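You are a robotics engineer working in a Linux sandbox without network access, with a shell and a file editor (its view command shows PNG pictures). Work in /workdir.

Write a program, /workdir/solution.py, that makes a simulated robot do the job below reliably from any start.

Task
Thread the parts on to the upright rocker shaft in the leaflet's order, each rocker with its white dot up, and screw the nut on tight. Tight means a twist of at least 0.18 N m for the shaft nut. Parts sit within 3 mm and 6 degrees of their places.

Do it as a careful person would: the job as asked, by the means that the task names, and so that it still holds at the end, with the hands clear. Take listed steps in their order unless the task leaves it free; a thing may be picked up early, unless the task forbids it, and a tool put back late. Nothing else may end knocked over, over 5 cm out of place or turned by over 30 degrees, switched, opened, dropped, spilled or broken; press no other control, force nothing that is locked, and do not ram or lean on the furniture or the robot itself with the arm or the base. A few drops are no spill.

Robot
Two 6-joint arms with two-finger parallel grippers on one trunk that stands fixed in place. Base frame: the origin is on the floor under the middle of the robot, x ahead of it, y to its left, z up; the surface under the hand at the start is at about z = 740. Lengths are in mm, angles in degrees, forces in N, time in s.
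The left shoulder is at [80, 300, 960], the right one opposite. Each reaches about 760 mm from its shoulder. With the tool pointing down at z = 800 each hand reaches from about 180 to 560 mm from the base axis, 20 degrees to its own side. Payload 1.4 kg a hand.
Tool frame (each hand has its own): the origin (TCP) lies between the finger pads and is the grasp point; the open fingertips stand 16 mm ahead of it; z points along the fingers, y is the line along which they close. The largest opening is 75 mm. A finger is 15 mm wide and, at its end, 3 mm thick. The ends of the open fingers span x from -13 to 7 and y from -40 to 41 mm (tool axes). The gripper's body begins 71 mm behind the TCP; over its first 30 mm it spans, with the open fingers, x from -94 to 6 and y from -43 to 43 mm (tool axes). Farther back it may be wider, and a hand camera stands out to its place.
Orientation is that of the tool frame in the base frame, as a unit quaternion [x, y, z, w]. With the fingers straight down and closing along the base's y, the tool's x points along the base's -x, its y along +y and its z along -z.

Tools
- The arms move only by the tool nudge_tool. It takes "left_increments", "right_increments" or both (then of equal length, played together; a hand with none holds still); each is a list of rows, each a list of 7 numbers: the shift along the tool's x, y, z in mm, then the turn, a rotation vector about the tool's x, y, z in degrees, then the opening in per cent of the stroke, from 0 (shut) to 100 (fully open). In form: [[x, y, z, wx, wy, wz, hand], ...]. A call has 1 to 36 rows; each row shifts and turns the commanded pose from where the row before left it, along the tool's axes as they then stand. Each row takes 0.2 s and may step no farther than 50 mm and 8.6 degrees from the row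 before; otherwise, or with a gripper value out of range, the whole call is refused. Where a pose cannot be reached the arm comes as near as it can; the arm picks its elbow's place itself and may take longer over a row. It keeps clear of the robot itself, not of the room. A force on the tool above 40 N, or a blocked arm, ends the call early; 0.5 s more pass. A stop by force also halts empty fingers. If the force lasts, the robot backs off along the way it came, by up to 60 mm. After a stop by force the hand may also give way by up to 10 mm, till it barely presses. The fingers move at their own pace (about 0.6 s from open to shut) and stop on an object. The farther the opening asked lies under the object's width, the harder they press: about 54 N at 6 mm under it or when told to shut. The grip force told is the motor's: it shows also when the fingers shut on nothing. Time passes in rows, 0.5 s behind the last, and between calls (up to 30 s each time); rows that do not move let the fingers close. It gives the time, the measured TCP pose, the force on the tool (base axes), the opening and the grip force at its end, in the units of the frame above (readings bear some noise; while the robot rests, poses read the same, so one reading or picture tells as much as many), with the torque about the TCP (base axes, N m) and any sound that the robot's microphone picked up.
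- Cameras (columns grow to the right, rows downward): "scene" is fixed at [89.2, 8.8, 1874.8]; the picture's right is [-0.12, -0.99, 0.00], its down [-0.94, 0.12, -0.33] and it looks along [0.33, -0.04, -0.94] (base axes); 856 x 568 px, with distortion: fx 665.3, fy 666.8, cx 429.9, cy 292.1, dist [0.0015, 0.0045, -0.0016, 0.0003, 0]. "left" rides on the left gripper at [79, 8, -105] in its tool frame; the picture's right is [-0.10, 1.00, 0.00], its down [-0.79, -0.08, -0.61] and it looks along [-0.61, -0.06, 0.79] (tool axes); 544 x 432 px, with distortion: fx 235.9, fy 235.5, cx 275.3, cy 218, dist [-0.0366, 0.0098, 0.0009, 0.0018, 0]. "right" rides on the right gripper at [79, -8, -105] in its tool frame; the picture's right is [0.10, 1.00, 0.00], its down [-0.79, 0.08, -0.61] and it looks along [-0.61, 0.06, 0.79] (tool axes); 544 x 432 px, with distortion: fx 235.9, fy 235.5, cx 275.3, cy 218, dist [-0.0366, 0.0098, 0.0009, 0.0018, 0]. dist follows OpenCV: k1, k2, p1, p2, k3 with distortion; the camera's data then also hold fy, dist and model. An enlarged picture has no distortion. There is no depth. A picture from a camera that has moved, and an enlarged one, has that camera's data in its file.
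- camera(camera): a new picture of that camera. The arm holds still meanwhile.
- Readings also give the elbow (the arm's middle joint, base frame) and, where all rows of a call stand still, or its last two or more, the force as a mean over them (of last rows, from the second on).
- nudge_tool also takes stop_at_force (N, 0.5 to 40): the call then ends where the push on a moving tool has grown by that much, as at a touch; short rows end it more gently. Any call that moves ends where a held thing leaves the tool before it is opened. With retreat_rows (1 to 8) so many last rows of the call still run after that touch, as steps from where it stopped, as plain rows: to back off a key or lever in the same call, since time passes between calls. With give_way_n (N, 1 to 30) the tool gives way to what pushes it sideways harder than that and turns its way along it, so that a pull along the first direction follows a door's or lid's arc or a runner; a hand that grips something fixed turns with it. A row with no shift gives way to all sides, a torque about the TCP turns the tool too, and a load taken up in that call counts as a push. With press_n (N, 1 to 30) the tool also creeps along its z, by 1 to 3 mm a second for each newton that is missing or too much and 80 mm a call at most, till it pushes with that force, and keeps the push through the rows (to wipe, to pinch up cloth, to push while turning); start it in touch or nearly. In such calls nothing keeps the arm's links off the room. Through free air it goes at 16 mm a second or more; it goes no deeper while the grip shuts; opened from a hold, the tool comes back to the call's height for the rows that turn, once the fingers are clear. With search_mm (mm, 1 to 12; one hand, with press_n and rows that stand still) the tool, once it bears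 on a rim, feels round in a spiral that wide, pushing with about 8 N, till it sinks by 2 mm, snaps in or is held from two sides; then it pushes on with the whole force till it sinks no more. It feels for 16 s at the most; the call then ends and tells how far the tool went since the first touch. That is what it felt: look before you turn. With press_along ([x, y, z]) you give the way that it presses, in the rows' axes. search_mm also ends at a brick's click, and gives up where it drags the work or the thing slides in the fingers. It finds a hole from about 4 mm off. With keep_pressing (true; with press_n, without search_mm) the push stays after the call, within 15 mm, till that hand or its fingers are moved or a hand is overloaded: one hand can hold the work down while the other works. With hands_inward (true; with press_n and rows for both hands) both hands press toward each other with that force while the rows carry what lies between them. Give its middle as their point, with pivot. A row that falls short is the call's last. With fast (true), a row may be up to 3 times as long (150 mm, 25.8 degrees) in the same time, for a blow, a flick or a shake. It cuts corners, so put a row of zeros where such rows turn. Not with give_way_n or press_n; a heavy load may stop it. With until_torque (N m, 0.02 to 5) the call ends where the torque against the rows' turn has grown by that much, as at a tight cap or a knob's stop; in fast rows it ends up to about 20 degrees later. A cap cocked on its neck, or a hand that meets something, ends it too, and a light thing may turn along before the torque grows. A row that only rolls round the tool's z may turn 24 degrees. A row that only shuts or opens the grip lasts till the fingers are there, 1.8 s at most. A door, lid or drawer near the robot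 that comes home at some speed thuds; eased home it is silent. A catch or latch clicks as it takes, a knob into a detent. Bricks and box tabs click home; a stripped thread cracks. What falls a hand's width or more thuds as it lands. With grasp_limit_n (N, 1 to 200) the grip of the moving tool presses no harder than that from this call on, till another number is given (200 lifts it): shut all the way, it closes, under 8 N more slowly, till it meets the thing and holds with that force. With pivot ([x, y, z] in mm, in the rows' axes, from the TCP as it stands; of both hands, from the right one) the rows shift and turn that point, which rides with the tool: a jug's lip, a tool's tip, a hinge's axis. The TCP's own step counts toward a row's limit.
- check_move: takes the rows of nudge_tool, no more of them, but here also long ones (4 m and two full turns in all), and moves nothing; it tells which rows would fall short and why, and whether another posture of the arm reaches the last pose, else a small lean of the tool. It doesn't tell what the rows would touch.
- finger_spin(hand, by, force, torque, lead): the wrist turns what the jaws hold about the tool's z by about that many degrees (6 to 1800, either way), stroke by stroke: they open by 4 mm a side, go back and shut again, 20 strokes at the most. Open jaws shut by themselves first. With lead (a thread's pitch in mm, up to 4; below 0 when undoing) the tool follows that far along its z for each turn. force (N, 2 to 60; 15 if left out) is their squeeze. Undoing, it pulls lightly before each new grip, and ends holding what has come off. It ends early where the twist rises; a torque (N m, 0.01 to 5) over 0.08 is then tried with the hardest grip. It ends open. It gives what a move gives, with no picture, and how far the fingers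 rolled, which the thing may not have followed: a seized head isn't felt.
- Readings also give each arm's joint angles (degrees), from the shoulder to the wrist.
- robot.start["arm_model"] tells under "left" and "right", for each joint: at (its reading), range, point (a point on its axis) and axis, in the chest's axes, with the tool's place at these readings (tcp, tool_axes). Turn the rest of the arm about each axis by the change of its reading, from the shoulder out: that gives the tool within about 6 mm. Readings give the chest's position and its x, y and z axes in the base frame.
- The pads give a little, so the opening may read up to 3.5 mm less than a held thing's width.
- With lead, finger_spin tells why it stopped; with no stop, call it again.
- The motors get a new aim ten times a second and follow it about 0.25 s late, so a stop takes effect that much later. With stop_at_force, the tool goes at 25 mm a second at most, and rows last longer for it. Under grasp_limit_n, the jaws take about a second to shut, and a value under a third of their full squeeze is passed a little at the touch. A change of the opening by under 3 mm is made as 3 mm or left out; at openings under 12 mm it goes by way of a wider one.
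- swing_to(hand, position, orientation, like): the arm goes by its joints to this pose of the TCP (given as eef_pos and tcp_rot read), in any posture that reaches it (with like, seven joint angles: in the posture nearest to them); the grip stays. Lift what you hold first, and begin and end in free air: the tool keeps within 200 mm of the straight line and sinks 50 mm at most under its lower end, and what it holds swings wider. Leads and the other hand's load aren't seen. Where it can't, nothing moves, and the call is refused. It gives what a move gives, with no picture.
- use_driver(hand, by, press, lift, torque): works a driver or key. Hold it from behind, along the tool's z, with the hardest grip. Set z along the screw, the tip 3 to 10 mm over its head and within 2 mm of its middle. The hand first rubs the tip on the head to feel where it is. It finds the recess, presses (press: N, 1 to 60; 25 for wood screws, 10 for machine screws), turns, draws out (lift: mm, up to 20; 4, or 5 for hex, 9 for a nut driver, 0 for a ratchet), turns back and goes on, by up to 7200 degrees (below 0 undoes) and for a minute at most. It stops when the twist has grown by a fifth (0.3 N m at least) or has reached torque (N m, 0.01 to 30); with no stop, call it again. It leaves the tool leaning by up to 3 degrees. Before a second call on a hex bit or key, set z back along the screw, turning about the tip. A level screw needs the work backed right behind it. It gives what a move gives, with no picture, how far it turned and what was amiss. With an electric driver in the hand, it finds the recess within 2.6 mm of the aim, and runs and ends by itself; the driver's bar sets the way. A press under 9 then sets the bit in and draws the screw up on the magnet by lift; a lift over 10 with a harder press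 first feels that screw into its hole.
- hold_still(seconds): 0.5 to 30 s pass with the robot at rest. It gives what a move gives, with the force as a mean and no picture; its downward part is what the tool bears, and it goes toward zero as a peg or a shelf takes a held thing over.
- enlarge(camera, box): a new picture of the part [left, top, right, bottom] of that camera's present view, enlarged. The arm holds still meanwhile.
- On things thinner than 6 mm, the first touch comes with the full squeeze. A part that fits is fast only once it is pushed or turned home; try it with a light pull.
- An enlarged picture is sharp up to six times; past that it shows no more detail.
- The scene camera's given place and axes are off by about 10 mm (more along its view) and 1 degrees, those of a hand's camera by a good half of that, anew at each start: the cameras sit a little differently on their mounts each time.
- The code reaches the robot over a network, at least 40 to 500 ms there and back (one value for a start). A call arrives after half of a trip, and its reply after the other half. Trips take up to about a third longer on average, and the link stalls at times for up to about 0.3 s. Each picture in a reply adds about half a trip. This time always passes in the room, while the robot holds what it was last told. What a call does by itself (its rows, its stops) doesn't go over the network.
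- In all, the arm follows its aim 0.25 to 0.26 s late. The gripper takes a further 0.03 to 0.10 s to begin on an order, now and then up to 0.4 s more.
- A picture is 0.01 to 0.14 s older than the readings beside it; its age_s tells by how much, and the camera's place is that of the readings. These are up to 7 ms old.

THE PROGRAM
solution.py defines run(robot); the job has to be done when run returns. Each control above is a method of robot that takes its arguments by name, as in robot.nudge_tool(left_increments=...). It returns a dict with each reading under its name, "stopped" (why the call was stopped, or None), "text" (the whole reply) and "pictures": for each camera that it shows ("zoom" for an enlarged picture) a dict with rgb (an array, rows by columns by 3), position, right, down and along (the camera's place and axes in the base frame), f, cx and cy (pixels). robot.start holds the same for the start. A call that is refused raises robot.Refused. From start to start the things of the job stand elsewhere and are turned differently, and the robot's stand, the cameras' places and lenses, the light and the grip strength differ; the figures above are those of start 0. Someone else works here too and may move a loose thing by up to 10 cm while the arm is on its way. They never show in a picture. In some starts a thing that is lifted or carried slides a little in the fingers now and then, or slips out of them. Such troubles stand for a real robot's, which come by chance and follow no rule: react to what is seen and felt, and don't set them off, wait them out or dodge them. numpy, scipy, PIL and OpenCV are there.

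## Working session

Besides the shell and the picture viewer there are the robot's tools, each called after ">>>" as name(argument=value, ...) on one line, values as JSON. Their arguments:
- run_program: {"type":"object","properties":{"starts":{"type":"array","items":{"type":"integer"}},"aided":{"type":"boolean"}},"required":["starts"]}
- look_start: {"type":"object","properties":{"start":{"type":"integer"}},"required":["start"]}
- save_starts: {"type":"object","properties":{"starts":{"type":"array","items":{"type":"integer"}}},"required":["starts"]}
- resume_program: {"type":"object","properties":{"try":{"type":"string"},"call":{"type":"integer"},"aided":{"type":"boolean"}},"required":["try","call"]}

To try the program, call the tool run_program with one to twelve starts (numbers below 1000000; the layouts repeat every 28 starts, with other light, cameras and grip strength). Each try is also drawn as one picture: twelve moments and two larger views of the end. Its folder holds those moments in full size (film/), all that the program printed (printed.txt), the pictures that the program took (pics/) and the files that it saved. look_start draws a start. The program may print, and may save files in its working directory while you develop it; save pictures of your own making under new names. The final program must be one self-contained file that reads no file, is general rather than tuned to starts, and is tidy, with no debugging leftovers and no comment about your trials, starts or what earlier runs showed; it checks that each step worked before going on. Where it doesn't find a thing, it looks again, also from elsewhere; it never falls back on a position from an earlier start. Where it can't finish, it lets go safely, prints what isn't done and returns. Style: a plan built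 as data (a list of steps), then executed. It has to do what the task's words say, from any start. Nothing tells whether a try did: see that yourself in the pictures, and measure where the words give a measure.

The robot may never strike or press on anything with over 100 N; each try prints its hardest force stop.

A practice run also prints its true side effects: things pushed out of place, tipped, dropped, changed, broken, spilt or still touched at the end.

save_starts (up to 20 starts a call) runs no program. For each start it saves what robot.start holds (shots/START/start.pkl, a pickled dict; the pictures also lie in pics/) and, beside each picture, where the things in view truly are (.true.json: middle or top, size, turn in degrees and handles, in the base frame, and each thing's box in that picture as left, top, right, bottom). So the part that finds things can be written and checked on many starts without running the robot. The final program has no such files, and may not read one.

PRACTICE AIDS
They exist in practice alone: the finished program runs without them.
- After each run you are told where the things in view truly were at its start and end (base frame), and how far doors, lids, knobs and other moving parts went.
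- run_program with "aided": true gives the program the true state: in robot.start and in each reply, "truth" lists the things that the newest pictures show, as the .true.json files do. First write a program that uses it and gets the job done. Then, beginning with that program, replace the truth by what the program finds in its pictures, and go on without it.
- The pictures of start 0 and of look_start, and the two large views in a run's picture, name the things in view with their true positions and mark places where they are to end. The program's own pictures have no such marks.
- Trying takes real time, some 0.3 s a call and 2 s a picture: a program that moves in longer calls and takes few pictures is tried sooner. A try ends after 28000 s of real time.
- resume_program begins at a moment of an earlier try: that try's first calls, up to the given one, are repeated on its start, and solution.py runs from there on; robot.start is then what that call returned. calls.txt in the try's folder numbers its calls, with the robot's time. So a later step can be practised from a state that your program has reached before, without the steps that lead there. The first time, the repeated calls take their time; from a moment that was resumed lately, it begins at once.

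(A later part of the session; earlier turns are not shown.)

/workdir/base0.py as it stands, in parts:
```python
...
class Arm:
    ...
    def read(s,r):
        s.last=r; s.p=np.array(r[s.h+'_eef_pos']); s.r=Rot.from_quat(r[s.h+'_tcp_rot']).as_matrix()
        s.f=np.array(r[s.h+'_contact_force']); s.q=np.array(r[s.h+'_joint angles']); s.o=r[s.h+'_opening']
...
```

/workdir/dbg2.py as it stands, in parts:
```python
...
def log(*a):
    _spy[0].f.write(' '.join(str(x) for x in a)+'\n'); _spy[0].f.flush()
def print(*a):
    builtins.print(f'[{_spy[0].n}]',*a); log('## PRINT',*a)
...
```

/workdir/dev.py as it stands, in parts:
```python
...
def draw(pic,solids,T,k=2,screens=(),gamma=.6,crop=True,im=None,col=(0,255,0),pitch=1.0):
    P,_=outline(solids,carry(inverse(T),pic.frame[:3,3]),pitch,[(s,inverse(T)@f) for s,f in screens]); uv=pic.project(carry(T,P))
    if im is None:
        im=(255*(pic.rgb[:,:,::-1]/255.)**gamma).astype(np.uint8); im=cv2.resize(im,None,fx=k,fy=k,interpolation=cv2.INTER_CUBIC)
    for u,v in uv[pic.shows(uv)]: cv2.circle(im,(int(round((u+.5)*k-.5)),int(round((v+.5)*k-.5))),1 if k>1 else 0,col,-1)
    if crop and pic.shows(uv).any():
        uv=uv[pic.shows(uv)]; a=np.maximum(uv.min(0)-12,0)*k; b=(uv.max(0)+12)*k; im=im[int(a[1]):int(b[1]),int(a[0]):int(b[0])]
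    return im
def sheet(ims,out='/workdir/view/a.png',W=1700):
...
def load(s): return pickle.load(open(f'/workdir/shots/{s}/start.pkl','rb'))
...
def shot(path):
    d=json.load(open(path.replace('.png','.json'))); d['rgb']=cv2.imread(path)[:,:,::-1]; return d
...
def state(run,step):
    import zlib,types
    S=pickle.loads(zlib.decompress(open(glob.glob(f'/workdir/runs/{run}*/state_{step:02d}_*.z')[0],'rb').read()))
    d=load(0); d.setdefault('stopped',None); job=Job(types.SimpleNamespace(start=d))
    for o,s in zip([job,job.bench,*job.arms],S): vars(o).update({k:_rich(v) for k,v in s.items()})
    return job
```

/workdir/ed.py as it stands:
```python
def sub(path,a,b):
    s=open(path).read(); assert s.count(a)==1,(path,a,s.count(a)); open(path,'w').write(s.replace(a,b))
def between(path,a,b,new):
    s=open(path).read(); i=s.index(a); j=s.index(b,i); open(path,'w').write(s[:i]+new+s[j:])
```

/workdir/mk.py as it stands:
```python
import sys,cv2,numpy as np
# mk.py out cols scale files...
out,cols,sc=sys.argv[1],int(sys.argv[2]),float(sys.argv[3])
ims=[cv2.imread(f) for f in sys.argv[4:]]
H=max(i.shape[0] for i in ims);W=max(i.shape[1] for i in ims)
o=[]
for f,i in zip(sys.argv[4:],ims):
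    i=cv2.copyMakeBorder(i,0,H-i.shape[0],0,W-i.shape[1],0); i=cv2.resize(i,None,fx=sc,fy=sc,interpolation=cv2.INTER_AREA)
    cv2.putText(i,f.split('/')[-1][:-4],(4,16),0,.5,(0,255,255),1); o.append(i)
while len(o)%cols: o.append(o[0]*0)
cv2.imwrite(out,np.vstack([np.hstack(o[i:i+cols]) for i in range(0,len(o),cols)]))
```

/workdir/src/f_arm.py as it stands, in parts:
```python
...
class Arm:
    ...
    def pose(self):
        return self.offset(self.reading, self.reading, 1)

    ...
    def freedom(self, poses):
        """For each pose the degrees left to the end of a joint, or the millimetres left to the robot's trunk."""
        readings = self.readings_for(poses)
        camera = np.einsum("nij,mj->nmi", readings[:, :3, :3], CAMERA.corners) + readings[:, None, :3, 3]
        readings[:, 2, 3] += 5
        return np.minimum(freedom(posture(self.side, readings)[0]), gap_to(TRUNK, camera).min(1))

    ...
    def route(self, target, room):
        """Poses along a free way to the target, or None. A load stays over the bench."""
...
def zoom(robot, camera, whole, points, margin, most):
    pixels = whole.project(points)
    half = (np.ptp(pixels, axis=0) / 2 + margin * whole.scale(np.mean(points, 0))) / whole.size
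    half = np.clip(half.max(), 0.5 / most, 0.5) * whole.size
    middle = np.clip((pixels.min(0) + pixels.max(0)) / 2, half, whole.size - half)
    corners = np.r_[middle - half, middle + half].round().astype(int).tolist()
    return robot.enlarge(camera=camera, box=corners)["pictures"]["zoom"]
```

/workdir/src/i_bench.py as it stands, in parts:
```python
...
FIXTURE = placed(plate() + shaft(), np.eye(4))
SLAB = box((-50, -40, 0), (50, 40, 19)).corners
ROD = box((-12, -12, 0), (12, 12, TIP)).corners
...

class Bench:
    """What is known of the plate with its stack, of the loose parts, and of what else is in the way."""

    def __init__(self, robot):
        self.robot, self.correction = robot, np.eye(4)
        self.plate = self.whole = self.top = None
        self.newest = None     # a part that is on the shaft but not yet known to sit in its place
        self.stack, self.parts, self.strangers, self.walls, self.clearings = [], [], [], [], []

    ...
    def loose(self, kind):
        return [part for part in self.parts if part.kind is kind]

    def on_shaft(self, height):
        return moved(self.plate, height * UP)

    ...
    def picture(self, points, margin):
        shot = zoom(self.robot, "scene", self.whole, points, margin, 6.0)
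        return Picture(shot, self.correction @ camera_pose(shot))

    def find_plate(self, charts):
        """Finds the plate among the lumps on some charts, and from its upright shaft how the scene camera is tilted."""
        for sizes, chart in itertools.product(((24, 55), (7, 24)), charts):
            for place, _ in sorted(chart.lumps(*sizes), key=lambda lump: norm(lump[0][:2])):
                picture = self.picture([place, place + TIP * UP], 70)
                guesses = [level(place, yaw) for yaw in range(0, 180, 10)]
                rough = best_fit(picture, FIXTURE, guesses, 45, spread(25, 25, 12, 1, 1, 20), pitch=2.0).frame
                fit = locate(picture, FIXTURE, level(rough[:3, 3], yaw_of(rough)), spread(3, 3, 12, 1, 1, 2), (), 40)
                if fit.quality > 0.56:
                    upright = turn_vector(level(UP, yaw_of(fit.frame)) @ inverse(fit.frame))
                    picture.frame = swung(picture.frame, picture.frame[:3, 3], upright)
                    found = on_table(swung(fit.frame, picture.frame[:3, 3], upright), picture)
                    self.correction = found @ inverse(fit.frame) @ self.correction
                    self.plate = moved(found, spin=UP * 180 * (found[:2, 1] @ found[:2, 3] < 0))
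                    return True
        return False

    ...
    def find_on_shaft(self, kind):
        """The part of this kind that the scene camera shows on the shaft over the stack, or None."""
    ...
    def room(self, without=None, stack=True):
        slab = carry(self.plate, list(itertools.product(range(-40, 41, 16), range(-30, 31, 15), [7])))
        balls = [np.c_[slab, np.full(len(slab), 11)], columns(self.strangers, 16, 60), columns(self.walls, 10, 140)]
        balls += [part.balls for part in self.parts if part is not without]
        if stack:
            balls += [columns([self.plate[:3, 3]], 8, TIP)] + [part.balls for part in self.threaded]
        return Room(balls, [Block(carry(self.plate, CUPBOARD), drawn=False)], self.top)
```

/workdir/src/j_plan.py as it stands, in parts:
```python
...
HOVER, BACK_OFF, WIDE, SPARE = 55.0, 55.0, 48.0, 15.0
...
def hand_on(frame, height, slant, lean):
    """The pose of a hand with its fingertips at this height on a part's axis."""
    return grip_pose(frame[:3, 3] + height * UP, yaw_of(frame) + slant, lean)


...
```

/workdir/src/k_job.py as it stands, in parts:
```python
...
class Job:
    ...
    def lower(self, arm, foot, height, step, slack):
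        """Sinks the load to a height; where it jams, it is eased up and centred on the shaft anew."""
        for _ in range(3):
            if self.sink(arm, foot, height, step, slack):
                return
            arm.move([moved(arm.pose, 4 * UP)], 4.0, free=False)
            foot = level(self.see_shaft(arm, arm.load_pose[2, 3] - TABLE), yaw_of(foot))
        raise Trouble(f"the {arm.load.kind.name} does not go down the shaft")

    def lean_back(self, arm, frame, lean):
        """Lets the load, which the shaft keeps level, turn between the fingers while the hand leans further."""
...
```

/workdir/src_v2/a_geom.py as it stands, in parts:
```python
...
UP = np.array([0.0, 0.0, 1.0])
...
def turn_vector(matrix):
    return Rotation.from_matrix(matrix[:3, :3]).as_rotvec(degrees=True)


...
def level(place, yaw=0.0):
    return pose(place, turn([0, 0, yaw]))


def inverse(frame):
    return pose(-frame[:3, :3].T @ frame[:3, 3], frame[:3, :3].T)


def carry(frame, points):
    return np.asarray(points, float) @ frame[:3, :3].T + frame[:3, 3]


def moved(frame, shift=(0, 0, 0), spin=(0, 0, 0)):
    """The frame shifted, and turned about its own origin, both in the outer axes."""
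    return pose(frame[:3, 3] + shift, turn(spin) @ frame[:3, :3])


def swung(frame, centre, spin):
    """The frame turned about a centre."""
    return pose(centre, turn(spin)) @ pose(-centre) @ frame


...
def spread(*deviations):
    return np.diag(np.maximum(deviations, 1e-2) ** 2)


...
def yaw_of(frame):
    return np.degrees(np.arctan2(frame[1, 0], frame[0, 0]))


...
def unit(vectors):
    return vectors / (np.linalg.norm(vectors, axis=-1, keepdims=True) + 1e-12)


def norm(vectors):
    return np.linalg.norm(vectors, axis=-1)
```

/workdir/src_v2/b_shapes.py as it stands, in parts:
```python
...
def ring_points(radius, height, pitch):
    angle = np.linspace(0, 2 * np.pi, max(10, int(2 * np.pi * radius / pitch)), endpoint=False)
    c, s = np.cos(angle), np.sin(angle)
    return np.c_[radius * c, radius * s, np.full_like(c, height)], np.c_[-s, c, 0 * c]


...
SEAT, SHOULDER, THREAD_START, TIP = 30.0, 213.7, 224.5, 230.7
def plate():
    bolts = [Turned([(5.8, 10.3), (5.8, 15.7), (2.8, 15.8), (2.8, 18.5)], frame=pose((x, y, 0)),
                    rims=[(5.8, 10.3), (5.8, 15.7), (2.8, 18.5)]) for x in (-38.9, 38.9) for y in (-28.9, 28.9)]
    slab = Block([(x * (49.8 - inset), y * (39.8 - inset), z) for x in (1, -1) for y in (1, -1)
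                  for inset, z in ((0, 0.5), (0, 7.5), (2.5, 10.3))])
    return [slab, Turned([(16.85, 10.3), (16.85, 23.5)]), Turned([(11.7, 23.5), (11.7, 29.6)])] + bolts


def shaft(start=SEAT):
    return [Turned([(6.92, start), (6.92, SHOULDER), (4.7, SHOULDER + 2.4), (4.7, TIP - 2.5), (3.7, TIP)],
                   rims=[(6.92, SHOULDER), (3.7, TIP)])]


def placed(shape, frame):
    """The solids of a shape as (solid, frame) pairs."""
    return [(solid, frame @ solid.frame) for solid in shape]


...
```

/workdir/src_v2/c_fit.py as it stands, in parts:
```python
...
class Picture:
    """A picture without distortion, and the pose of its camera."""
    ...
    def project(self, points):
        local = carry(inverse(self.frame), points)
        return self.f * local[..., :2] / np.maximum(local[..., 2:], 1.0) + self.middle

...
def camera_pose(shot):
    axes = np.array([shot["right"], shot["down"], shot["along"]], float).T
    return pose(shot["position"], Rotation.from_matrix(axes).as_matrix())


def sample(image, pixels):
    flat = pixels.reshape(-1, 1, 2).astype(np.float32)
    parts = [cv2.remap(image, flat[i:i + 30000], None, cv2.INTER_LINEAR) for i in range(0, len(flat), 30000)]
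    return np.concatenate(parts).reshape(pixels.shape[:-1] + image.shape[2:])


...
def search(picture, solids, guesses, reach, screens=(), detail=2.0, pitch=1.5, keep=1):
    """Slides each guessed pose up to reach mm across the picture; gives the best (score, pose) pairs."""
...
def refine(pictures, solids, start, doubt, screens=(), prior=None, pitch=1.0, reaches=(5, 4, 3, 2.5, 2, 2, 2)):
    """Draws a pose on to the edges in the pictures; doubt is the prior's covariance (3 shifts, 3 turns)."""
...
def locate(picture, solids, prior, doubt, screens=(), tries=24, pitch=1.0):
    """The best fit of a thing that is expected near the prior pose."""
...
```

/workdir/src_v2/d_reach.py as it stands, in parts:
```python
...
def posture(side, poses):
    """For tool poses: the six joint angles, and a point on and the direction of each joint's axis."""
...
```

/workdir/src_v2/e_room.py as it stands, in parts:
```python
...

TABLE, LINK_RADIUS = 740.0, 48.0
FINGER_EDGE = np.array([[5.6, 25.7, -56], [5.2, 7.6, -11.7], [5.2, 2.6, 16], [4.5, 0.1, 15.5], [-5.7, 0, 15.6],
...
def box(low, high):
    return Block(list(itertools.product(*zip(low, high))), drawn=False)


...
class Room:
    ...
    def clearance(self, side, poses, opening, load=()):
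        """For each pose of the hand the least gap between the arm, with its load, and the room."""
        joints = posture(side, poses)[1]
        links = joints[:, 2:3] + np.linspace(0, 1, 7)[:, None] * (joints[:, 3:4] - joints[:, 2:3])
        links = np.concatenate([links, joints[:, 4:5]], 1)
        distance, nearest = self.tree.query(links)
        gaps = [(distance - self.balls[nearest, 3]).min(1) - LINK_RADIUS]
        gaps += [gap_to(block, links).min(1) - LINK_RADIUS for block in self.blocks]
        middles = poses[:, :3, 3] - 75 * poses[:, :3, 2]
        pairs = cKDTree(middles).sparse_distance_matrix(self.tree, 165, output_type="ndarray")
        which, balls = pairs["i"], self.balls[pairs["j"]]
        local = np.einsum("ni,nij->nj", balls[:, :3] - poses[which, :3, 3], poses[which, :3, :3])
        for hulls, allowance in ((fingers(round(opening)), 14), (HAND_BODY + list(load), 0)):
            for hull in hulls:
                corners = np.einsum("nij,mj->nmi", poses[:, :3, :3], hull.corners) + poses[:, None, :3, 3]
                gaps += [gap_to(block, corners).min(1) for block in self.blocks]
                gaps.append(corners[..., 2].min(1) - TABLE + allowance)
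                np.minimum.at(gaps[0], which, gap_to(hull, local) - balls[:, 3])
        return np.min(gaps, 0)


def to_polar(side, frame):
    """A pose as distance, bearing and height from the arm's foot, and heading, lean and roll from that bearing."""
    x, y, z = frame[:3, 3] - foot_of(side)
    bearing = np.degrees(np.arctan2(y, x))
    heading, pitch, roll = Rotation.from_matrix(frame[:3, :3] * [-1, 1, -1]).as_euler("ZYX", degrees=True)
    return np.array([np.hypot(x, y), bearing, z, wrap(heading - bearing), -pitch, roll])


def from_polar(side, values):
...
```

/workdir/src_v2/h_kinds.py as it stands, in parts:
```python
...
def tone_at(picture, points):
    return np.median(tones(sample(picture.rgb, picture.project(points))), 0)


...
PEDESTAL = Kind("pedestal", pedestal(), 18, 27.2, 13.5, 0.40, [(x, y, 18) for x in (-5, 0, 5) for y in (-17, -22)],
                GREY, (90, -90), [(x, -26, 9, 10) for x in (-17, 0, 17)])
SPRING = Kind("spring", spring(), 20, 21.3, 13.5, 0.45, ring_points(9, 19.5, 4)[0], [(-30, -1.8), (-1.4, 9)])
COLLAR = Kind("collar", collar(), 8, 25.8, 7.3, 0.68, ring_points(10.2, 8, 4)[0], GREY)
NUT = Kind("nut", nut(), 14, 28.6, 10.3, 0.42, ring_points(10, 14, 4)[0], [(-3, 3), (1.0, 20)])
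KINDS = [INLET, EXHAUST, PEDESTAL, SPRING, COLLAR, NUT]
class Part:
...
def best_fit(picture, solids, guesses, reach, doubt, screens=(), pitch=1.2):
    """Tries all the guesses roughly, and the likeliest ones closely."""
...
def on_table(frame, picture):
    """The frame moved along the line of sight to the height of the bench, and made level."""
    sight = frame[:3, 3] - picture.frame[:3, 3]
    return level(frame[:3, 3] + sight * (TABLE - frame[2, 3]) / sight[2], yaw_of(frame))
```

View /workdir/view/a.png

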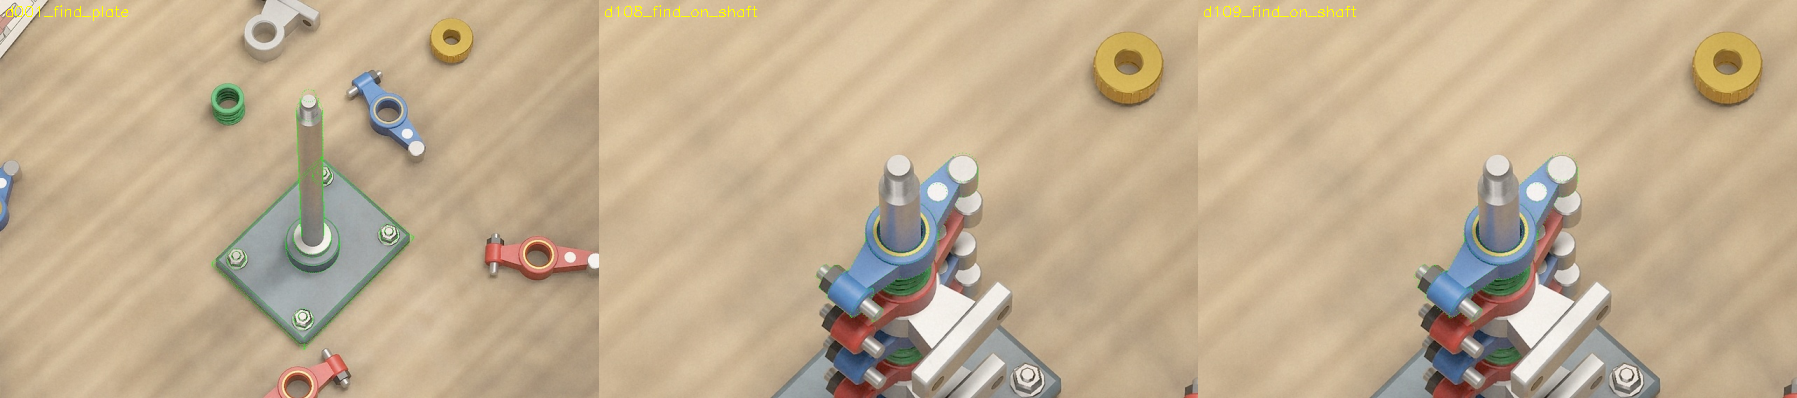

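```bash
cd /workdir && grep -n "## lump" runs/029_start4/log.txt | cut -c1-110 | sed -n '1,24p'; sed -n '/STEP 28/,/no nut/p' runs/029_start4/log.txt | grep -v "^# extra\|   >" | cut -c1-120; python3 mk.py view/a.png 3 0.75 runs/029_start4/d147* runs/029_start4/d153*  runs/029_start4/d001*
```

```text
12:## lump [ 468. -208.] ('red exhaust rocker', array([ 468., -197.]), 75, 0)
14:## lump [492. 234.] ('blue inlet rocker', array([492., 234.]), -83, 0)
16:## lump [548. 104.] ('blue inlet rocker', array([546., 102.]), -171, 0)
18:## lump [ 568. -182.] ('red exhaust rocker', array([ 569., -183.]), 126, 0)
20:## lump [272. 108.] ('red exhaust rocker', array([271., 108.]), 19, 0)
22:## lump [342. 226.] ('pedestal', array([341., 223.]), -58, 0)
24:## lump [274. -58.] None
26:## lump [434. -34.] ('pedestal', array([433., -36.]), -102, 0)
28:## lump [528.  36.] ('pedestal', array([525.,  34.]), 101, 0)
30:## lump [566. 232.] ('spring', array([565., 230.]), -8, 0)
32:## lump [236. 314.] ('spring', array([235., 311.]), 4, 0)
34:## lump [460.  70.] ('blue inlet rocker', array([457.,  68.]), -93, 0)
36:## lump [ 528. -284.] None
38:## lump [ 540. -366.] None
40:## lump [ 340. -282.] None
42:## lump [334. -14.] ('collar', array([335., -14.]), -3, 0)
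44:## lump [ 430. -284.] None
113:## lump [498.   0.] ('blue inlet rocker', array([498.,   1.]), -90, 0)
115:## lump [ 606. -216.] None
117:## lump [ 500. -214.] ('red exhaust rocker', array([ 468., -197.]), 75, 0)
121:## lump [ 502. -214.] ('red exhaust rocker', array([ 468., -197.]), 75, 0)
146:## lump [514. 298.] ('blue inlet rocker', array([513., 299.]), -80, 0)
148:## lump [ 496. -214.] ('red exhaust rocker', array([ 468., -197.]), 75, 0)
310:## lump [ 566. -186.] ('red exhaust rocker', array([ 564., -185.]), 126, 0)
## STEP 28 start the nut on its thread at call 571
572 camera {'camera': 'scene'}
573 camera {'camera': 'scene'}
574 enlarge {'camera': 'scene', 'box': [384, 400, 527, 495]}
## lump [274. -58.] None
575 enlarge {'camera': 'scene', 'box': [603, 318, 745, 413]}
## lump [ 528. -284.] None
576 enlarge {'camera': 'scene', 'box': [659, 337, 801, 432]}
## lump [ 540. -366.] None
577 enlarge {'camera': 'scene', 'box': [550, 434, 693, 529]}
## lump [ 340. -282.] None
578 enlarge {'camera': 'scene', 'box': [577, 378, 719, 472]}
## lump [ 430. -284.] None
579 t1144.5 left rows1 g100 {} pos[93.3, 518.0, 1006.6] o75.1 gf0.0 F[-0.2, 1.2, 0.3] T[-0.01, -0.03, -0.04] heard=None 
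580 t1150.6 left rows27 g100 {} pos[319.2, 94.0, 1064.8] o75.1 gf0.1 F[-2.2, 3.2, -5.1] T[-0.07, 0.01, -0.08] heard=None
581 camera {'camera': 'left'}
582 enlarge {'camera': 'left', 'box': [154, 74, 290, 182]}
## lump [ 522. -280.] None
## lump [ 530. -360.] None
583 enlarge {'camera': 'left', 'box': [72, 42, 208, 150]}
## lump [ 338. -288.] None
584 enlarge {'camera': 'left', 'box': [189, 69, 325, 177]}
## lump [ 578. -208.] None
## lump [ 500. -208.] None
585 enlarge {'camera': 'left', 'box': [104, 25, 240, 133]}
## lump [ 368. -206.] None
586 t1164.9 left rows13 g100 {} pos[375.3, 391.1, 1066.4] o75.1 gf0.1 F[0.8, -0.1, 1.0] T[0.02, 0.0, 0.02] heard=None st
587 camera {'camera': 'left'}
588 t1169.5 left rows16 g100 {} pos[95.2, 519.0, 1008.5] o75.1 gf0.0 F[1.6, 5.0, 3.1] T[0.02, 0.01, -0.02] heard=None st
589 t1170.5 right rows1 g100 {} pos[108.0, -534.5, 1013.2] o74.4 gf0.1 F[0.6, -2.5, 1.5] T[0.0, 0.0, 0.06] heard=None st
590 t1176.7 right rows27 g100 {} pos[318.1, -77.4, 1076.9] o74.4 gf0.1 F[0.3, 1.1, 0.9] T[-0.05, 0.01, -0.03] heard=None
591 camera {'camera': 'right'}
592 t1180.6 right rows13 g100 {} pos[389.3, -383.6, 1072.8] o74.4 gf0.0 F[-2.9, 0.3, -1.6] T[-0.01, -0.04, 0.03] heard=N
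593 camera {'camera': 'right'}
594 t1185.0 right rows16 g100 {} pos[108.3, -538.0, 1014.3] o74.4 gf0.1 F[0.7, -0.6, 0.6] T[-0.02, -0.02, 0.01] heard=No
## PRINT start the nut on its thread: no nut is to be seen
```

View /workdir/view/a.png

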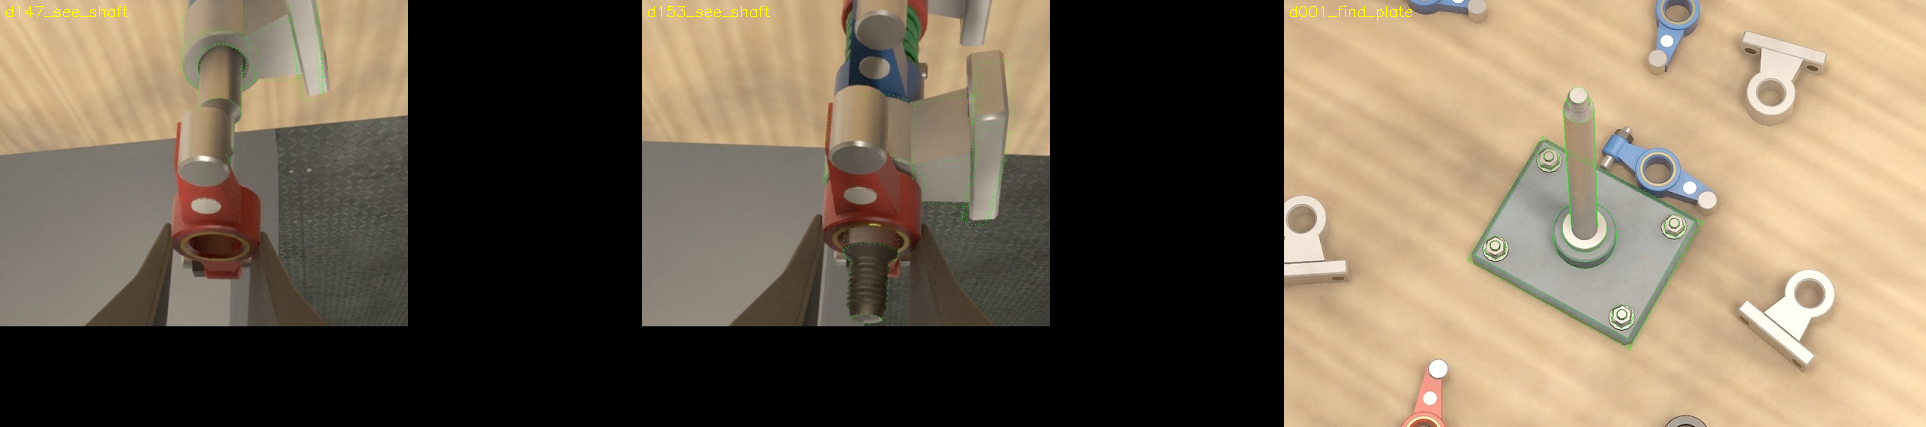

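```bash
cd /workdir && grep -n "enlarge" runs/029_start4/calls.txt | grep "384, 400" | head -3; ls runs/029_start4/pics | grep -c png; cat > t43.py <<'E'
from dev import *
import re
job=state('029_start4',28); b=job.bench
fs=sorted(glob.glob('runs/029_start4/pics/*zoom.json'))
for f in fs:
    d=json.load(open(f))
    if norm(np.array(d['position'])-[89,9,1875])<60:
        p=Picture(shot(f.replace('.json','.png'))); p.frame=b.correction@p.frame
        uv=p.project(np.array([274,-58,740.]))
        if norm(uv-p.size/2)<40: break
print(f); place=np.array([274,-58,740.])
for kind in (NUT,COLLAR,SPRING):
    fit=best_fit(p,kind.solids,[level(place)],25,spread(20,20,0,0,0,20),placed(shaft(),b.plate))
    wood = fit.frame[:3, 3] * [1, 1, 0] + TABLE * UP + ring_points(48, 0, 5)[0]
    print(kind.name,fit.quality,fit.frame[:3,3],tone_at(p,carry(fit.frame,kind.paint))-tone_at(p,wood),np.median(sample(p.rgb,p.project(carry(fit.frame,kind.paint))),0),np.median(sample(p.rgb,p.project(wood)),0))
    if kind is NUT: im=draw(p,kind.solids,fit.frame,k=1,gamma=1,crop=False)
cv2.imwrite('view/a.png',im)
E
python3 t43.py
```

```text
289
runs/029_start4/pics/759_zoom.jsonTraceback (most recent call last):
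  File "/workdir/t43.py", line 13, in <module>
    fit=best_fit(p,kind.solids,[level(place)],25,spread(20,20,0,0,0,20),placed(shaft(),b.plate))
                 ^
NameError: name 'p' is not defined. Did you mean: 'np'?
```

View /workdir/view/a.png

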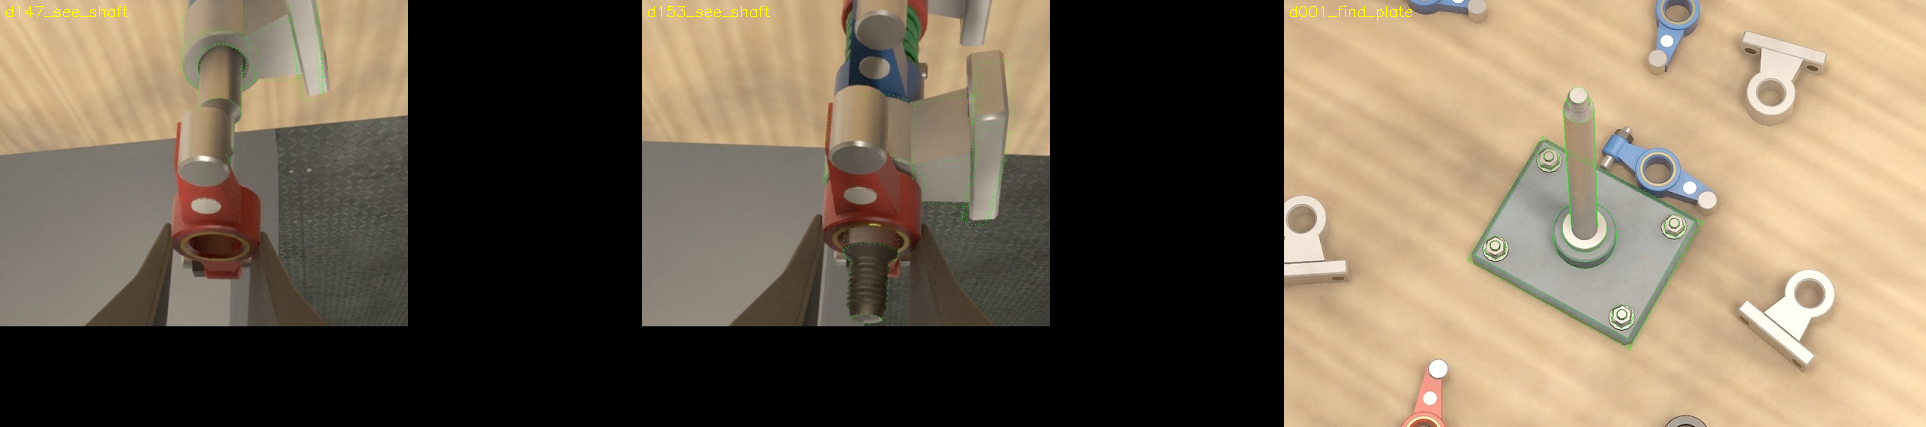

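```bash
cd /workdir && cat runs/029_start4/pics/759_zoom.json | head -c 600; echo; sed -n 572,578p runs/029_start4/calls.txt | cut -c1-200; ls runs/029_start4/pics | grep png | tr '\n' ' ' | tail -c 1500
```

```text
{"position": [133.7, -80.1, 1820.2], "right": [0.4696, -0.8829, 0.0], "down": [-0.8389, -0.4462, -0.3118], "along": [0.2753, 0.1464, -0.9502], "f": 4591.2, "cx": 559.9, "cy": 422.8, "age_s": 0.134}
572 1133.6 s camera
573 1134.2 s camera
574 1134.7 s enlarge
575 1136.4 s enlarge
576 1138.1 s enlarge
577 1140.0 s enlarge
578 1141.8 s enlarge
 539_zoom.png 540_scene.png 543_zoom.png 545_zoom.png 550_zoom.png 557_scene.png 558_zoom.png 562_zoom.png 564_zoom.png 574_zoom.png 576_zoom.png 582_zoom.png 584_zoom.png 591_scene.png 592_zoom.png 593_scene.png 596_zoom.png 598_zoom.png 607_zoom.png 609_zoom.png 617_scene.png 618_zoom.png 619_scene.png 620_scene.png 621_zoom.png 622_zoom.png 623_zoom.png 624_zoom.png 625_zoom.png 628_left.png 629_zoom.png 630_zoom.png 631_zoom.png 632_zoom.png 634_left.png 638_right.png 640_right.png 644_scene.png 645_zoom.png 646_scene.png 647_zoom.png 648_zoom.png 649_zoom.png 650_scene.png 651_zoom.png 652_zoom.png 653_zoom.png 654_zoom.png 655_zoom.png 658_left.png 659_zoom.png 660_zoom.png 661_zoom.png 663_left.png 667_right.png 669_right.png 673_scene.png 674_zoom.png 675_scene.png 676_zoom.png 677_zoom.png 678_scene.png 679_zoom.png 680_zoom.png 681_zoom.png 682_zoom.png 683_zoom.png 686_left.png 687_zoom.png 688_zoom.png 689_zoom.png 691_left.png 695_right.png 697_right.png 701_scene.png 702_zoom.png 703_scene.png 704_zoom.png 705_zoom.png 706_scene.png 707_zoom.png 708_zoom.png 709_zoom.png 710_zoom.png 711_zoom.png 714_left.png 715_zoom.png 716_zoom.png 718_left.png 722_right.png 724_right.png 725_zoom.png 729_scene.png 730_zoom.png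 731_scene.png 732_zoom.png 733_zoom.png 734_zoom.png 735_zoom.png 736_scene.png 737_zoom.png 738_zoom.png 739_zoom.png 740_zoom.png 741_zoom.png 744_left.png 745_zoom.png 746_zoom.png 748_left.png 752_right.png 754_right.png 758_scene.png 759_zoom.png 
```

```bash
cd /workdir && cat >> dev.py <<'E'
def pic_files(run):
    import re
    d=glob.glob(f'/workdir/runs/{run}*')[0]
    calls=[int(l.split()[0]) for l in open(d+'/log.txt') if re.match(r'\d+ (camera|enlarge) ',l)]
    fs=sorted(glob.glob(d+'/pics/*.png'),key=lambda f:int(f.split('/')[-1].split('_')[0]))
    return dict(zip(calls[::-1],fs[::-1]))
def scene_pic(run,call,b):
    p=Picture(shot(pic_files(run)[call])); p.frame=b.correction@p.frame; return p
E
cat > t43.py <<'E'
from dev import *
job=state('029_start4',28); b=job.bench
p=scene_pic('029_start4',574,b); place=np.array([274,-58,740.])
for kind in (NUT,COLLAR,SPRING):
    fit=best_fit(p,kind.solids,[level(place)],25,spread(20,20,0,0,0,20),placed(shaft(),b.plate))
    wood = fit.frame[:3, 3] * [1, 1, 0] + TABLE * UP + ring_points(48, 0, 5)[0]
    print(kind.name,fit.quality,fit.frame[:3,3],tone_at(p,carry(fit.frame,kind.paint))-tone_at(p,wood),np.median(sample(p.rgb,p.project(carry(fit.frame,kind.paint))),0),np.median(sample(p.rgb,p.project(wood)),0))
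    if kind is NUT: im=draw(p,kind.solids,fit.frame,k=1,gamma=1,crop=False)
F=pic_files('029_start4')
sheet([cv2.resize(im,None,fx=.6,fy=.6),cv2.imread(F[581]),cv2.imread(F[591])])
E
python3 t43.py
```

```text
nut 0.7173927647969858 [273.99 -59.62 739.71] [-2.35 -2.5   0.95] [254. 255. 252.] [203. 161. 113.]
collar 0.228082184438049 [275.11 -59.41 740.02] [-2.35 -2.52  0.93] [254.  254.  252.5] [203.5 162.  113. ]
spring 0.2843181670126965 [274.39 -62.22 739.44] [-2.35 -2.48  0.94] [255.  254.  251.5] [203.5 160.5 113. ]
```

View /workdir/view/a.png

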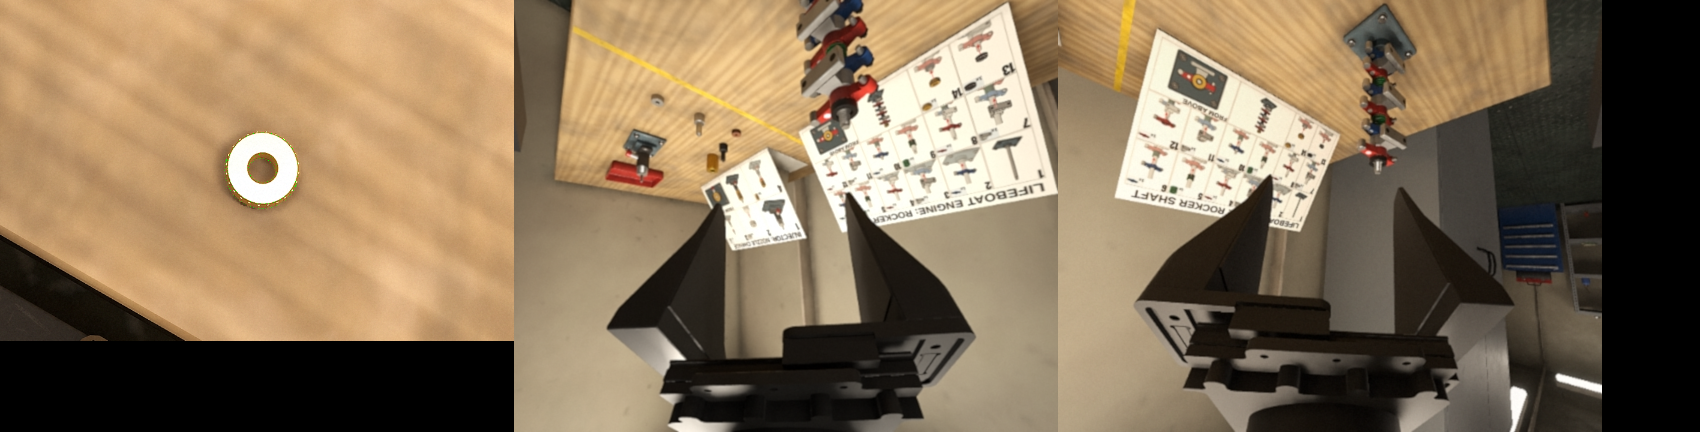

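```bash
cd /workdir && python3 - <<'E'
from ed import *
sub('src/e_room.py','''        joints = posture(side, poses)[1]
        links = joints[:, 2:3] + np.linspace(0, 1, 7)[:, None] * (joints[:, 3:4] - joints[:, 2:3])
        links = np.concatenate([links, joints[:, 4:5]], 1)
''','''        _, joints, axes = posture(side, poses)
        elbow, knuckle, wrist = np.split(joints[:, 2:5], 3, 1)
        motor = wrist + WRIST_MOTOR * axes[:, 4:5]
        forearm = elbow + np.linspace(0, 1, 7)[:, None] * (knuckle - elbow)
        links = np.concatenate([forearm, wrist, motor, (knuckle + motor) / 2], 1)
''')
sub('src/e_room.py','TABLE, LINK_RADIUS = 740.0, 48.0','TABLE, LINK_RADIUS, WRIST_MOTOR = 740.0, 48.0, 60.0')
E
cat > t44.py <<'E'
from dev import *
job=state('029_start4',22); b=job.bench; arm=job.arms[0]
part=b.loose(PEDESTAL)[0]; part.frame=level([360,-114,740],150)
print(to_polar(1,arm.pose))
for lean in (25,40):
    tg=hand_on(part.frame,13.5+HOVER,90,lean); room=b.room(); print(to_polar(1,tg),room.clearance(1,tg[None],48),arm.freedom(tg[None]))
    for i in range(5):
        t=time.time(); w=arm.route(tg,room); print(None if w is None else len(w),round(time.time()-t,1),end='; ')
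    print()
for side in (1,):
  for d,z,l in ((230,50,20),(230,50,15),(230,50,10),(200,50,10),(200,40,5),(260,50,10),(300,100,30),(350,100,35),(400,100,40),(450,100,45),(500,100,55),(500,60,45),(550,60,55)):
    P=from_polar(side,[d,0,z,0,l,0]); print(d,z,l,posture(side,P)[0].round(),freedom(posture(side,P)[0]).round())
E
python3 t44.py
```

```text
[227.86  79.85  48.25   0.51  19.92  -0.47]
[ 509.66  -53.66 -140.12  -66.34   25.      0.  ] [21.11] [22.05]
44 2.1; 41 1.7; 43 2.3; 45 2.7; 42 2.0; 
[ 508.54  -53.37 -141.54  -66.63   40.      0.  ] [13.17] [33.07]
44 2.1; 52 1.9; 52 2.3; 55 2.2; 41 2.3; 
230 50 20 [[  0. -18. 112.  65.  90.   0.]] [17.]
230 50 15 [[  0. -13. 109.  69.  90.   0.]] [13.]
230 50 10 [[  0.  -8. 105.  74.  90.   0.]] [8.]
200 50 10 [[  0. -15. 110.  75.  90.   0.]] [7.]
200 40 5 [[  0. -11. 109.  77.  90.   0.]] [5.]
260 50 10 [[ 0. -2. 99. 73. 90.  0.]] [9.]
300 100 30 [[  0. -10.  97.  62.  90.   0.]] [20.]
350 100 35 [[ 0. -4. 94. 55. 90.  0.]] [27.]
400 100 40 [[ 0.  3. 90. 47. 90.  0.]] [35.]
450 100 45 [[ 0.  9. 85. 40. 90.  0.]] [42.]
500 100 55 [[ 0. 12. 88. 25. 90.  0.]] [56.]
500 60 45 [[ 0. 20. 81. 34. 90.  0.]] [48.]
550 60 55 [[ 0. 24. 82. 19. 90.  0.]] [50.]
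```

```bash
cd /workdir && python3 - <<'E'
from ed import *
B='src/i_bench.py'
sub(B,'''SLAB = box(''','''BASE, END = placed(plate(), np.eye(4)), placed(shaft(SHOULDER - 2), pose(-TIP * UP))
SLAB = box(''')
sub(B,'''class Bench:''','''def straightened(picture, frame):
    """A pose of the fixture, set right by where its plate and the end of its shaft show, each by itself."""
    base = refine([picture], BASE, frame, spread(2, 2, 0, 0, 0, 1), placed(shaft(), frame)).frame
    end = locate(picture, END, frame @ pose(TIP * UP), spread(2, 2, 0, 0, 0, 0), tries=1, pitch=0.5).frame
    return moved(base, spin=np.degrees(np.cross(base[:3, 2], unit(end[:3, 3] - base[:3, 3]))))


class Bench:''')
sub(B,'''                    upright = turn_vector(level(UP, yaw_of(fit.frame)) @ inverse(fit.frame))
                    picture.frame = swung(picture.frame, picture.frame[:3, 3], upright)
                    found = on_table(swung(fit.frame, picture.frame[:3, 3], upright), picture)
                    self.correction = found @ inverse(fit.frame) @ self.correction
''','''                    seen = straightened(picture, fit.frame)
                    upright = turn_vector(level(UP, yaw_of(seen)) @ inverse(seen))
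                    found = on_table(swung(seen, picture.frame[:3, 3], upright), picture)
                    self.correction = found @ inverse(seen) @ self.correction
''')
E
cat > t45.py <<'E'
from dev import *
import re
class Fake:
    def __init__(s,F): s.F=F; s.n=None
    def camera(s,camera): return {'pictures':{'scene':shot(s.F[s.n-1])}}
    def enlarge(s,camera,box): return {'pictures':{'zoom':shot(s.F[s.n])}}
for run in sys.argv[1:]:
    F=pic_files(run); L=open(glob.glob(f'runs/{run}*')[0]+'/log.txt').read().split('\n'); n=0; items=[]
    for l in L:
        m=re.match(r'(\d+) ',l)
        if m: n=int(m[1])
        if 'find_plate' in l: n0=n
        if l.startswith('## stack') and 'None' not in l[:40]: items.append((n,[k for k in KINDS if l[9:].startswith(k.name)][0]))
    r=Fake(F); b=Bench(r); r.n=n0; b.whole=Picture(shot(F[3])); old=state(run,2).bench
    class C:
        def lumps(s,*a): return [(old.plate[:3,3],30)]
    print(run,b.find_plate([C()]),b.plate[:3,3],round(yaw_of(b.plate),2),round(yaw_of(old.plate),2),turn_vector(b.correction),turn_vector(old.correction)); out=[]
    for n,k in items[:13]:
        r.n=n; p=b.find_on_shaft(k); out.append(p and round(p.frame[2,3]-TABLE-b.seat,1)); b.stack.append(Part(k,b.on_shaft(b.seat)))
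    print('  ',*out)
E
python3 t45.py 029_start23 029_start0 029_start4 029_start5 022_start14; for r in 0 4 5; do grep "## stack" runs/029_start$r/log.txt | sed 's/.*stack [a-z ]*//; s/truth.*//' | tr -d '\n'; echo; done
```

```text
029_start23 True [ 371.71 -330.74  740.  ] -135.48 -134.93 [ 0.6  -0.68  0.  ] [-0.07 -0.59  0.  ]
   -1.1 0.6 1.2 0.1 0.6 0.4 -0.1 0.7
029_start0 True [ 506.19 -109.74  740.  ] -89.77 -89.71 [-0.37 -0.4  -0.  ] [-0.35 -0.4  -0.  ]
[1.3 1.6] [0.8 4. ] [1.7 1.2] [1.7 2.8] [ 1.7 -0.9] [1.4 2.4] [ 1.8 -1.6] [1.5 2.8] [1.4 3.8] [ 1.2 -4.2] [1.1 4.4] [0.1 3.8] [ 0.2 17.6] [-0.6  4.7] [-1.3  4.8] [8.6 0.3] [-0.2 -1.1] 
None [0.7 0.4] [1.5 0.4] None [ 1.1 -0.1] [-0.7 -1.4] [0.1 3.2] [1.2 2.3] [0.2 3.2] [ 1.4 -4.2] None None [-0.7  4. ] None None None [-0.4  3.8] [1.4 4.6] [0.9 6.2] None None None None None 
[0.7 0.3] [1.7 3.8] [1.7 1.2] [1.4 2.1] [1.2 0.8] [1.1 1.6] [1.4 2.5] [0.9 2.8] [-0.3 -1. ] [0.2 3.4] None None None None None Traceback (most recent call last):
  File "/workdir/t45.py", line 19, in <module>
    r.n=n; p=b.find_on_shaft(k); out.append(p and round(p.frame[2,3]-TABLE-b.seat,1)); b.stack.append(Part(k,b.on_shaft(b.seat)))
             ~~~~~~~~~~~~~~~^^^
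  File "/workdir/src/i_bench.py", line 124, in find_on_shaft
    fit = best_fit(picture, kind.solids, guesses, 3, spread(1, 1, 3, 1, 1, 20), placed(shaft(), self.plate))
  File "/workdir/src/h_kinds.py", line 77, in best_fit
    for _, rough in search(picture, solids, guesses, reach, screens, 1.0, 2 * pitch, keep=4):
                    ~~~~~~^^^^^^^^^^^^^^^^^^^^^^^^^^^^^^^^^^^^^^^^^^^^^^^^^^^^^^^^^^^^^^^^^^
  File "/workdir/src/c_fit.py", line 82, in search
    scale = picture.scale(guesses[0][:3, 3])
                          ~~~~~~~^^^
IndexError: list index out of range
```

```bash
cd /workdir && python3 - <<'E'
from ed import *
B='src/i_bench.py'
between(B,'    base = refine([picture], BASE','class Bench','''    for _ in range(3):
        base = refine([picture], BASE, frame, spread(2, 2, 0, 0, 0, 1), placed(shaft(), frame)).frame
        end = locate(picture, END, base @ pose(TIP * UP), spread(2, 2, 0, 0, 0, 0), tries=1, pitch=0.5).frame
        frame = moved(base, spin=np.degrees(np.cross(base[:3, 2], unit(end[:3, 3] - base[:3, 3]))))
    return frame


''')
sub('t45.py','for n,k in items[:13]:','for n,k in [it for it,nx in zip(items,items[1:]+[(0,0)]) if it[1] is not nx[1]]:')
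sub('t45.py','round(p.frame[2,3]-TABLE-b.seat,1))','(round(p.frame[2,3]-TABLE-b.seat,1).item()))')
E
python3 t45.py 029_start23 029_start0 029_start4 029_start5 022_start14;  sed -n '/STEP 24/,/STEP 26/p' runs/029_start0/log.txt | grep -v "^# extra\|^[0-9]" | cut -c1-150
```

```text
029_start23 True [ 371.77 -330.58  740.  ] -135.42 -134.93 [ 0.61 -0.69  0.  ] [-0.07 -0.59  0.  ]
   -1.1 0.6 1.2 0.1 0.6 0.4 -0.1 0.7
029_start0 True [ 506.16 -109.73  740.  ] -89.79 -89.71 [-0.37 -0.4  -0.  ] [-0.35 -0.4  -0.  ]
   1.4 1.8 1.9 1.9 1.5 1.8 1.7 1.4 1.5 0.4 -0.3 -0.8 0.2
029_start4 True [407.26  83.86 740.  ] -90.9 -91.11 [-0.34 -0.73 -0.  ] [-0.28 -0.63 -0.  ]
   0.6 1.4 0.9 -0.9 -0.0 1.1 0.2 1.4 -0.5 -0.3 1.6 1.2
029_start5 True [547.01  47.26 740.  ] -90.38 -90.44 [ 0.09 -0.06  0.  ] [ 0.1  -0.08  0.  ]
   0.8 1.8 1.6 1.4 1.4 1.7 1.3 0.0 0.5
022_start14 True [450.65 -13.19 740.  ] -90.22 -90.15 [ 0.3   0.58 -0.  ] [ 0.21  0.51 -0.  ]
   1.3 1.9 1.2 1.2 0.9 0.1 0.2 1.2 0.1 0.6 0.6
## STEP 24 thread on a red exhaust rocker at call 428
## choice take red exhaust rocker [ 591. -349.] 114 right (172, 35, 8) m7.0 (5.9, 65.5, 86.7, 60.0, 0.0) cpu0.4
   > come_down miss [-2.  -1.3 -0.4 -0.3 -0.  -0.3] free 11
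# fit d126 come_down q0.82 d [ 1.2 -0.1 -0.3  0.  -0.  -0.2] 
   > come_down miss [-0.8 -1.3 -1.5 -0.3  0.2 -0. ] free 19
# fit d127 come_down q0.80 d [ 0.2 -0.1 -0.2  0.   0.  -0.1] 
   > come_down miss [ 3.8 -0.5  2.9  0.2 -0.7 -0.1] free 20
   > come_down miss [-0.1  0.9  1.8 -0.2  0.3  0. ] free 20
   > come_down miss [ 0.1  0.  -1.   0.2 -0.1  0.1] free 20
   > pick miss [-0.  -0.2 -0.5 -0.   0.2  0.1] free 13
   > mount miss [ 1.9  0.2  3.2  0.2 -0.5  0.3] free 5
# fit d128 see_load q0.77 d [ 0.2  0.5  0.8 -0.2 -0.1  0.3] yaw -106.5 z 993.0 tilt 0.7 true [(1000.0, -107.0, 0)]
# fit d129 see_shaft q0.48 d [-0.8  0.8  0.   0.   0.1  0. ] 
   > aim_at_tip miss [ 0.7  2.4  0.8  0.3 -0.2  0.2] free 18
# fit d130 see_load q0.78 d [-0.  -0.   0.1  0.1 -0.1  0.2] yaw -106.1 z 979.5 tilt 0.3 true [(986.0, -106.0, 0)]
# fit d131 see_shaft q0.58 d [-0.8  0.6  0.4 -0.  -0.1  0. ] 
   > aim_at_tip miss [ 1.4  0.5 -0.2  0.3 -0.  -0. ] free 19
   > sink miss [ 0.   0.4 -0.9  0.1 -0.  -0. ] free 19
   > sink miss [-0.4 -0.5 -1.1  0.   0.1 -0.1] free 23
   > lean_back miss [-1.2  1.7  0.5  0.3 -0.   0.4] free 32
   > swing miss [-1.3  1.9  1.9  0.6  0.   0.3] free 20
   > sink miss [-1.   0.6  0.9  0.6  0.1  0.3] free 20
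# fit d132 see_load q0.67 d [-0.  -0.2 -1.   3.   0.9  4.3] yaw -81.3 z 935.1 tilt 2.6 true [(943.0, -80.0, 4)]
# fit d133 see_shaft q0.54 d [-0.3  0.3 -0.1  0.1 -0.1 -0. ] 
   > sink miss [-0.5  0.2  1.3 -0.2 -0.4  0.3] free 25
# fit d134 see_load q0.63 d [  0.    0.6   0.7   0.9  -1.  -11.5] yaw -97.0 z 936.1 tilt 1.2 true [(943.0, -84.0, 2)]
# fit d135 see_shaft q0.54 d [-0.7  0.1 -0.1  0.   0.1  0.1] 
   > sink miss [-1.6  1.  -0.2  0.5 -0.1 -0. ] free 11
   > leave_seat miss [-1.3 -1.2 -0.  -0.5  0.4  0.1] free -9
   > park miss [-1.8  0.2  1.2 -0.   0.4 -0.1] free -0
# best d136 find_on_shaft q0.84 [ 506.5 -109.2  934.1] yaw -72.1 tilt 0.4
## stack red exhaust rocker [ 0.2 17.6] truth [('inl', 777.0, -89.0, 0), ('sha', 793.0, -89.0, 0), ('exh', 809.0, -87.0, 0), ('spa', 826.0, -127.0, 0)
## STEP 25 set the red exhaust rocker in its place at call 460
   > put_right miss [ 2.9  0.5 -0.1  0.2  0.   0.4] free 19
# fit d137 see_on_shaft q0.70 d [-0.4 -0.1 -0.7 -0.   0.1  0. ] 
   > put_right miss [-0.4 -1.   1.5 -0.1 -0.1  0.5] free 43
   > put_right miss [-1.9  0.3 -0.5  0.3  0.4  0. ] free 43
   > put_right miss [ 0.1 -1.   0.  -0.2  0.  -0.3] free 43
   > swing miss [-1.4 -2.5  3.4 -0.4 -0.3 -0.5] free 29
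   > sink miss [ 0.6 -0.3  1.  -0.4  0.  -0.1] free 29
   > leave_seat miss [-1.4  0.8 -2.1  0.5  0.   0.1] free 32
   > park miss [ 0.9 -0.8  0.1 -0.1  0.   0.1] free 17
# best d138 find_on_shaft q0.86 [ 506.2 -109.5  933.7] yaw -85.1 tilt 0.4
## stack red exhaust rocker [-0.6  4.7] truth [('inl', 777.0, -89.0, 0), ('sha', 793.0, -89.0, 0), ('exh', 809.0, -87.0, 0), ('spa', 826.0, -127.0, 0)
## STEP 26 thread on a collar at call 477
```

```bash
cd /workdir && python3 mk.py view/a.png 3 1.0 runs/029_start0/d130* runs/029_start0/d132*  runs/029_start0/d134*; cat > t46.py <<'E'
import re,glob,sys,numpy as np
# in-hand yaw error statistics
for run in sys.argv[1:]:
  for d in sorted(glob.glob(f'/workdir/runs/{run}*')):
    out=[]; E=[]
    for l in open(d+'/log.txt'):
        if l.startswith('## choice take'): kind=l[15:18]; m=re.search(r'(left|right) \((-?\d+), (\d+)',l); hold=m[1][0]+m[2]+'/'+m[3]
        m=re.match(r'# fit (d\d+) see_load q(\S+) .* yaw (\S+) z (\S+) tilt (\S+) true \[\((\S+), (\S+), (\S+)\)',l)
        if m and kind in('blu','red','ped'):
            e=(float(m[3])-float(m[7])+180)%360-180; E.append(e); out.append((m[1],kind,hold,m[2],e))
    b=np.median(E); print(d.split('/')[-1],'n',len(E),'bias %.1f'%b,'mad %.1f'%np.median(np.abs(np.array(E)-b)),[(*o[:4],round(o[4]-b,1).item()) for o in out if abs(o[4]-b)>2.5])
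E
python3 t46.py 029 022
```

```text
029_start0 n 39 bias 0.2 mad 0.5 [('d134', 'red', 'r172/35', '0.63', -13.2)]
029_start23 n 29 bias -0.1 mad 0.3 [('d018', 'blu', 'r188/10', '0.56', 3.9)]
029_start4 n 39 bias -1.0 mad 0.3 []
029_start5 n 31 bias -0.5 mad 0.2 []
022_start14 n 38 bias -0.1 mad 0.2 [('d078', 'red', 'r188/30', '0.58', 5.5), ('d080', 'red', 'r188/30', '0.56', 5.5)]
022_start2 n 38 bias 0.1 mad 0.3 [('d078', 'red', 'r188/40', '0.55', 3.0)]
```

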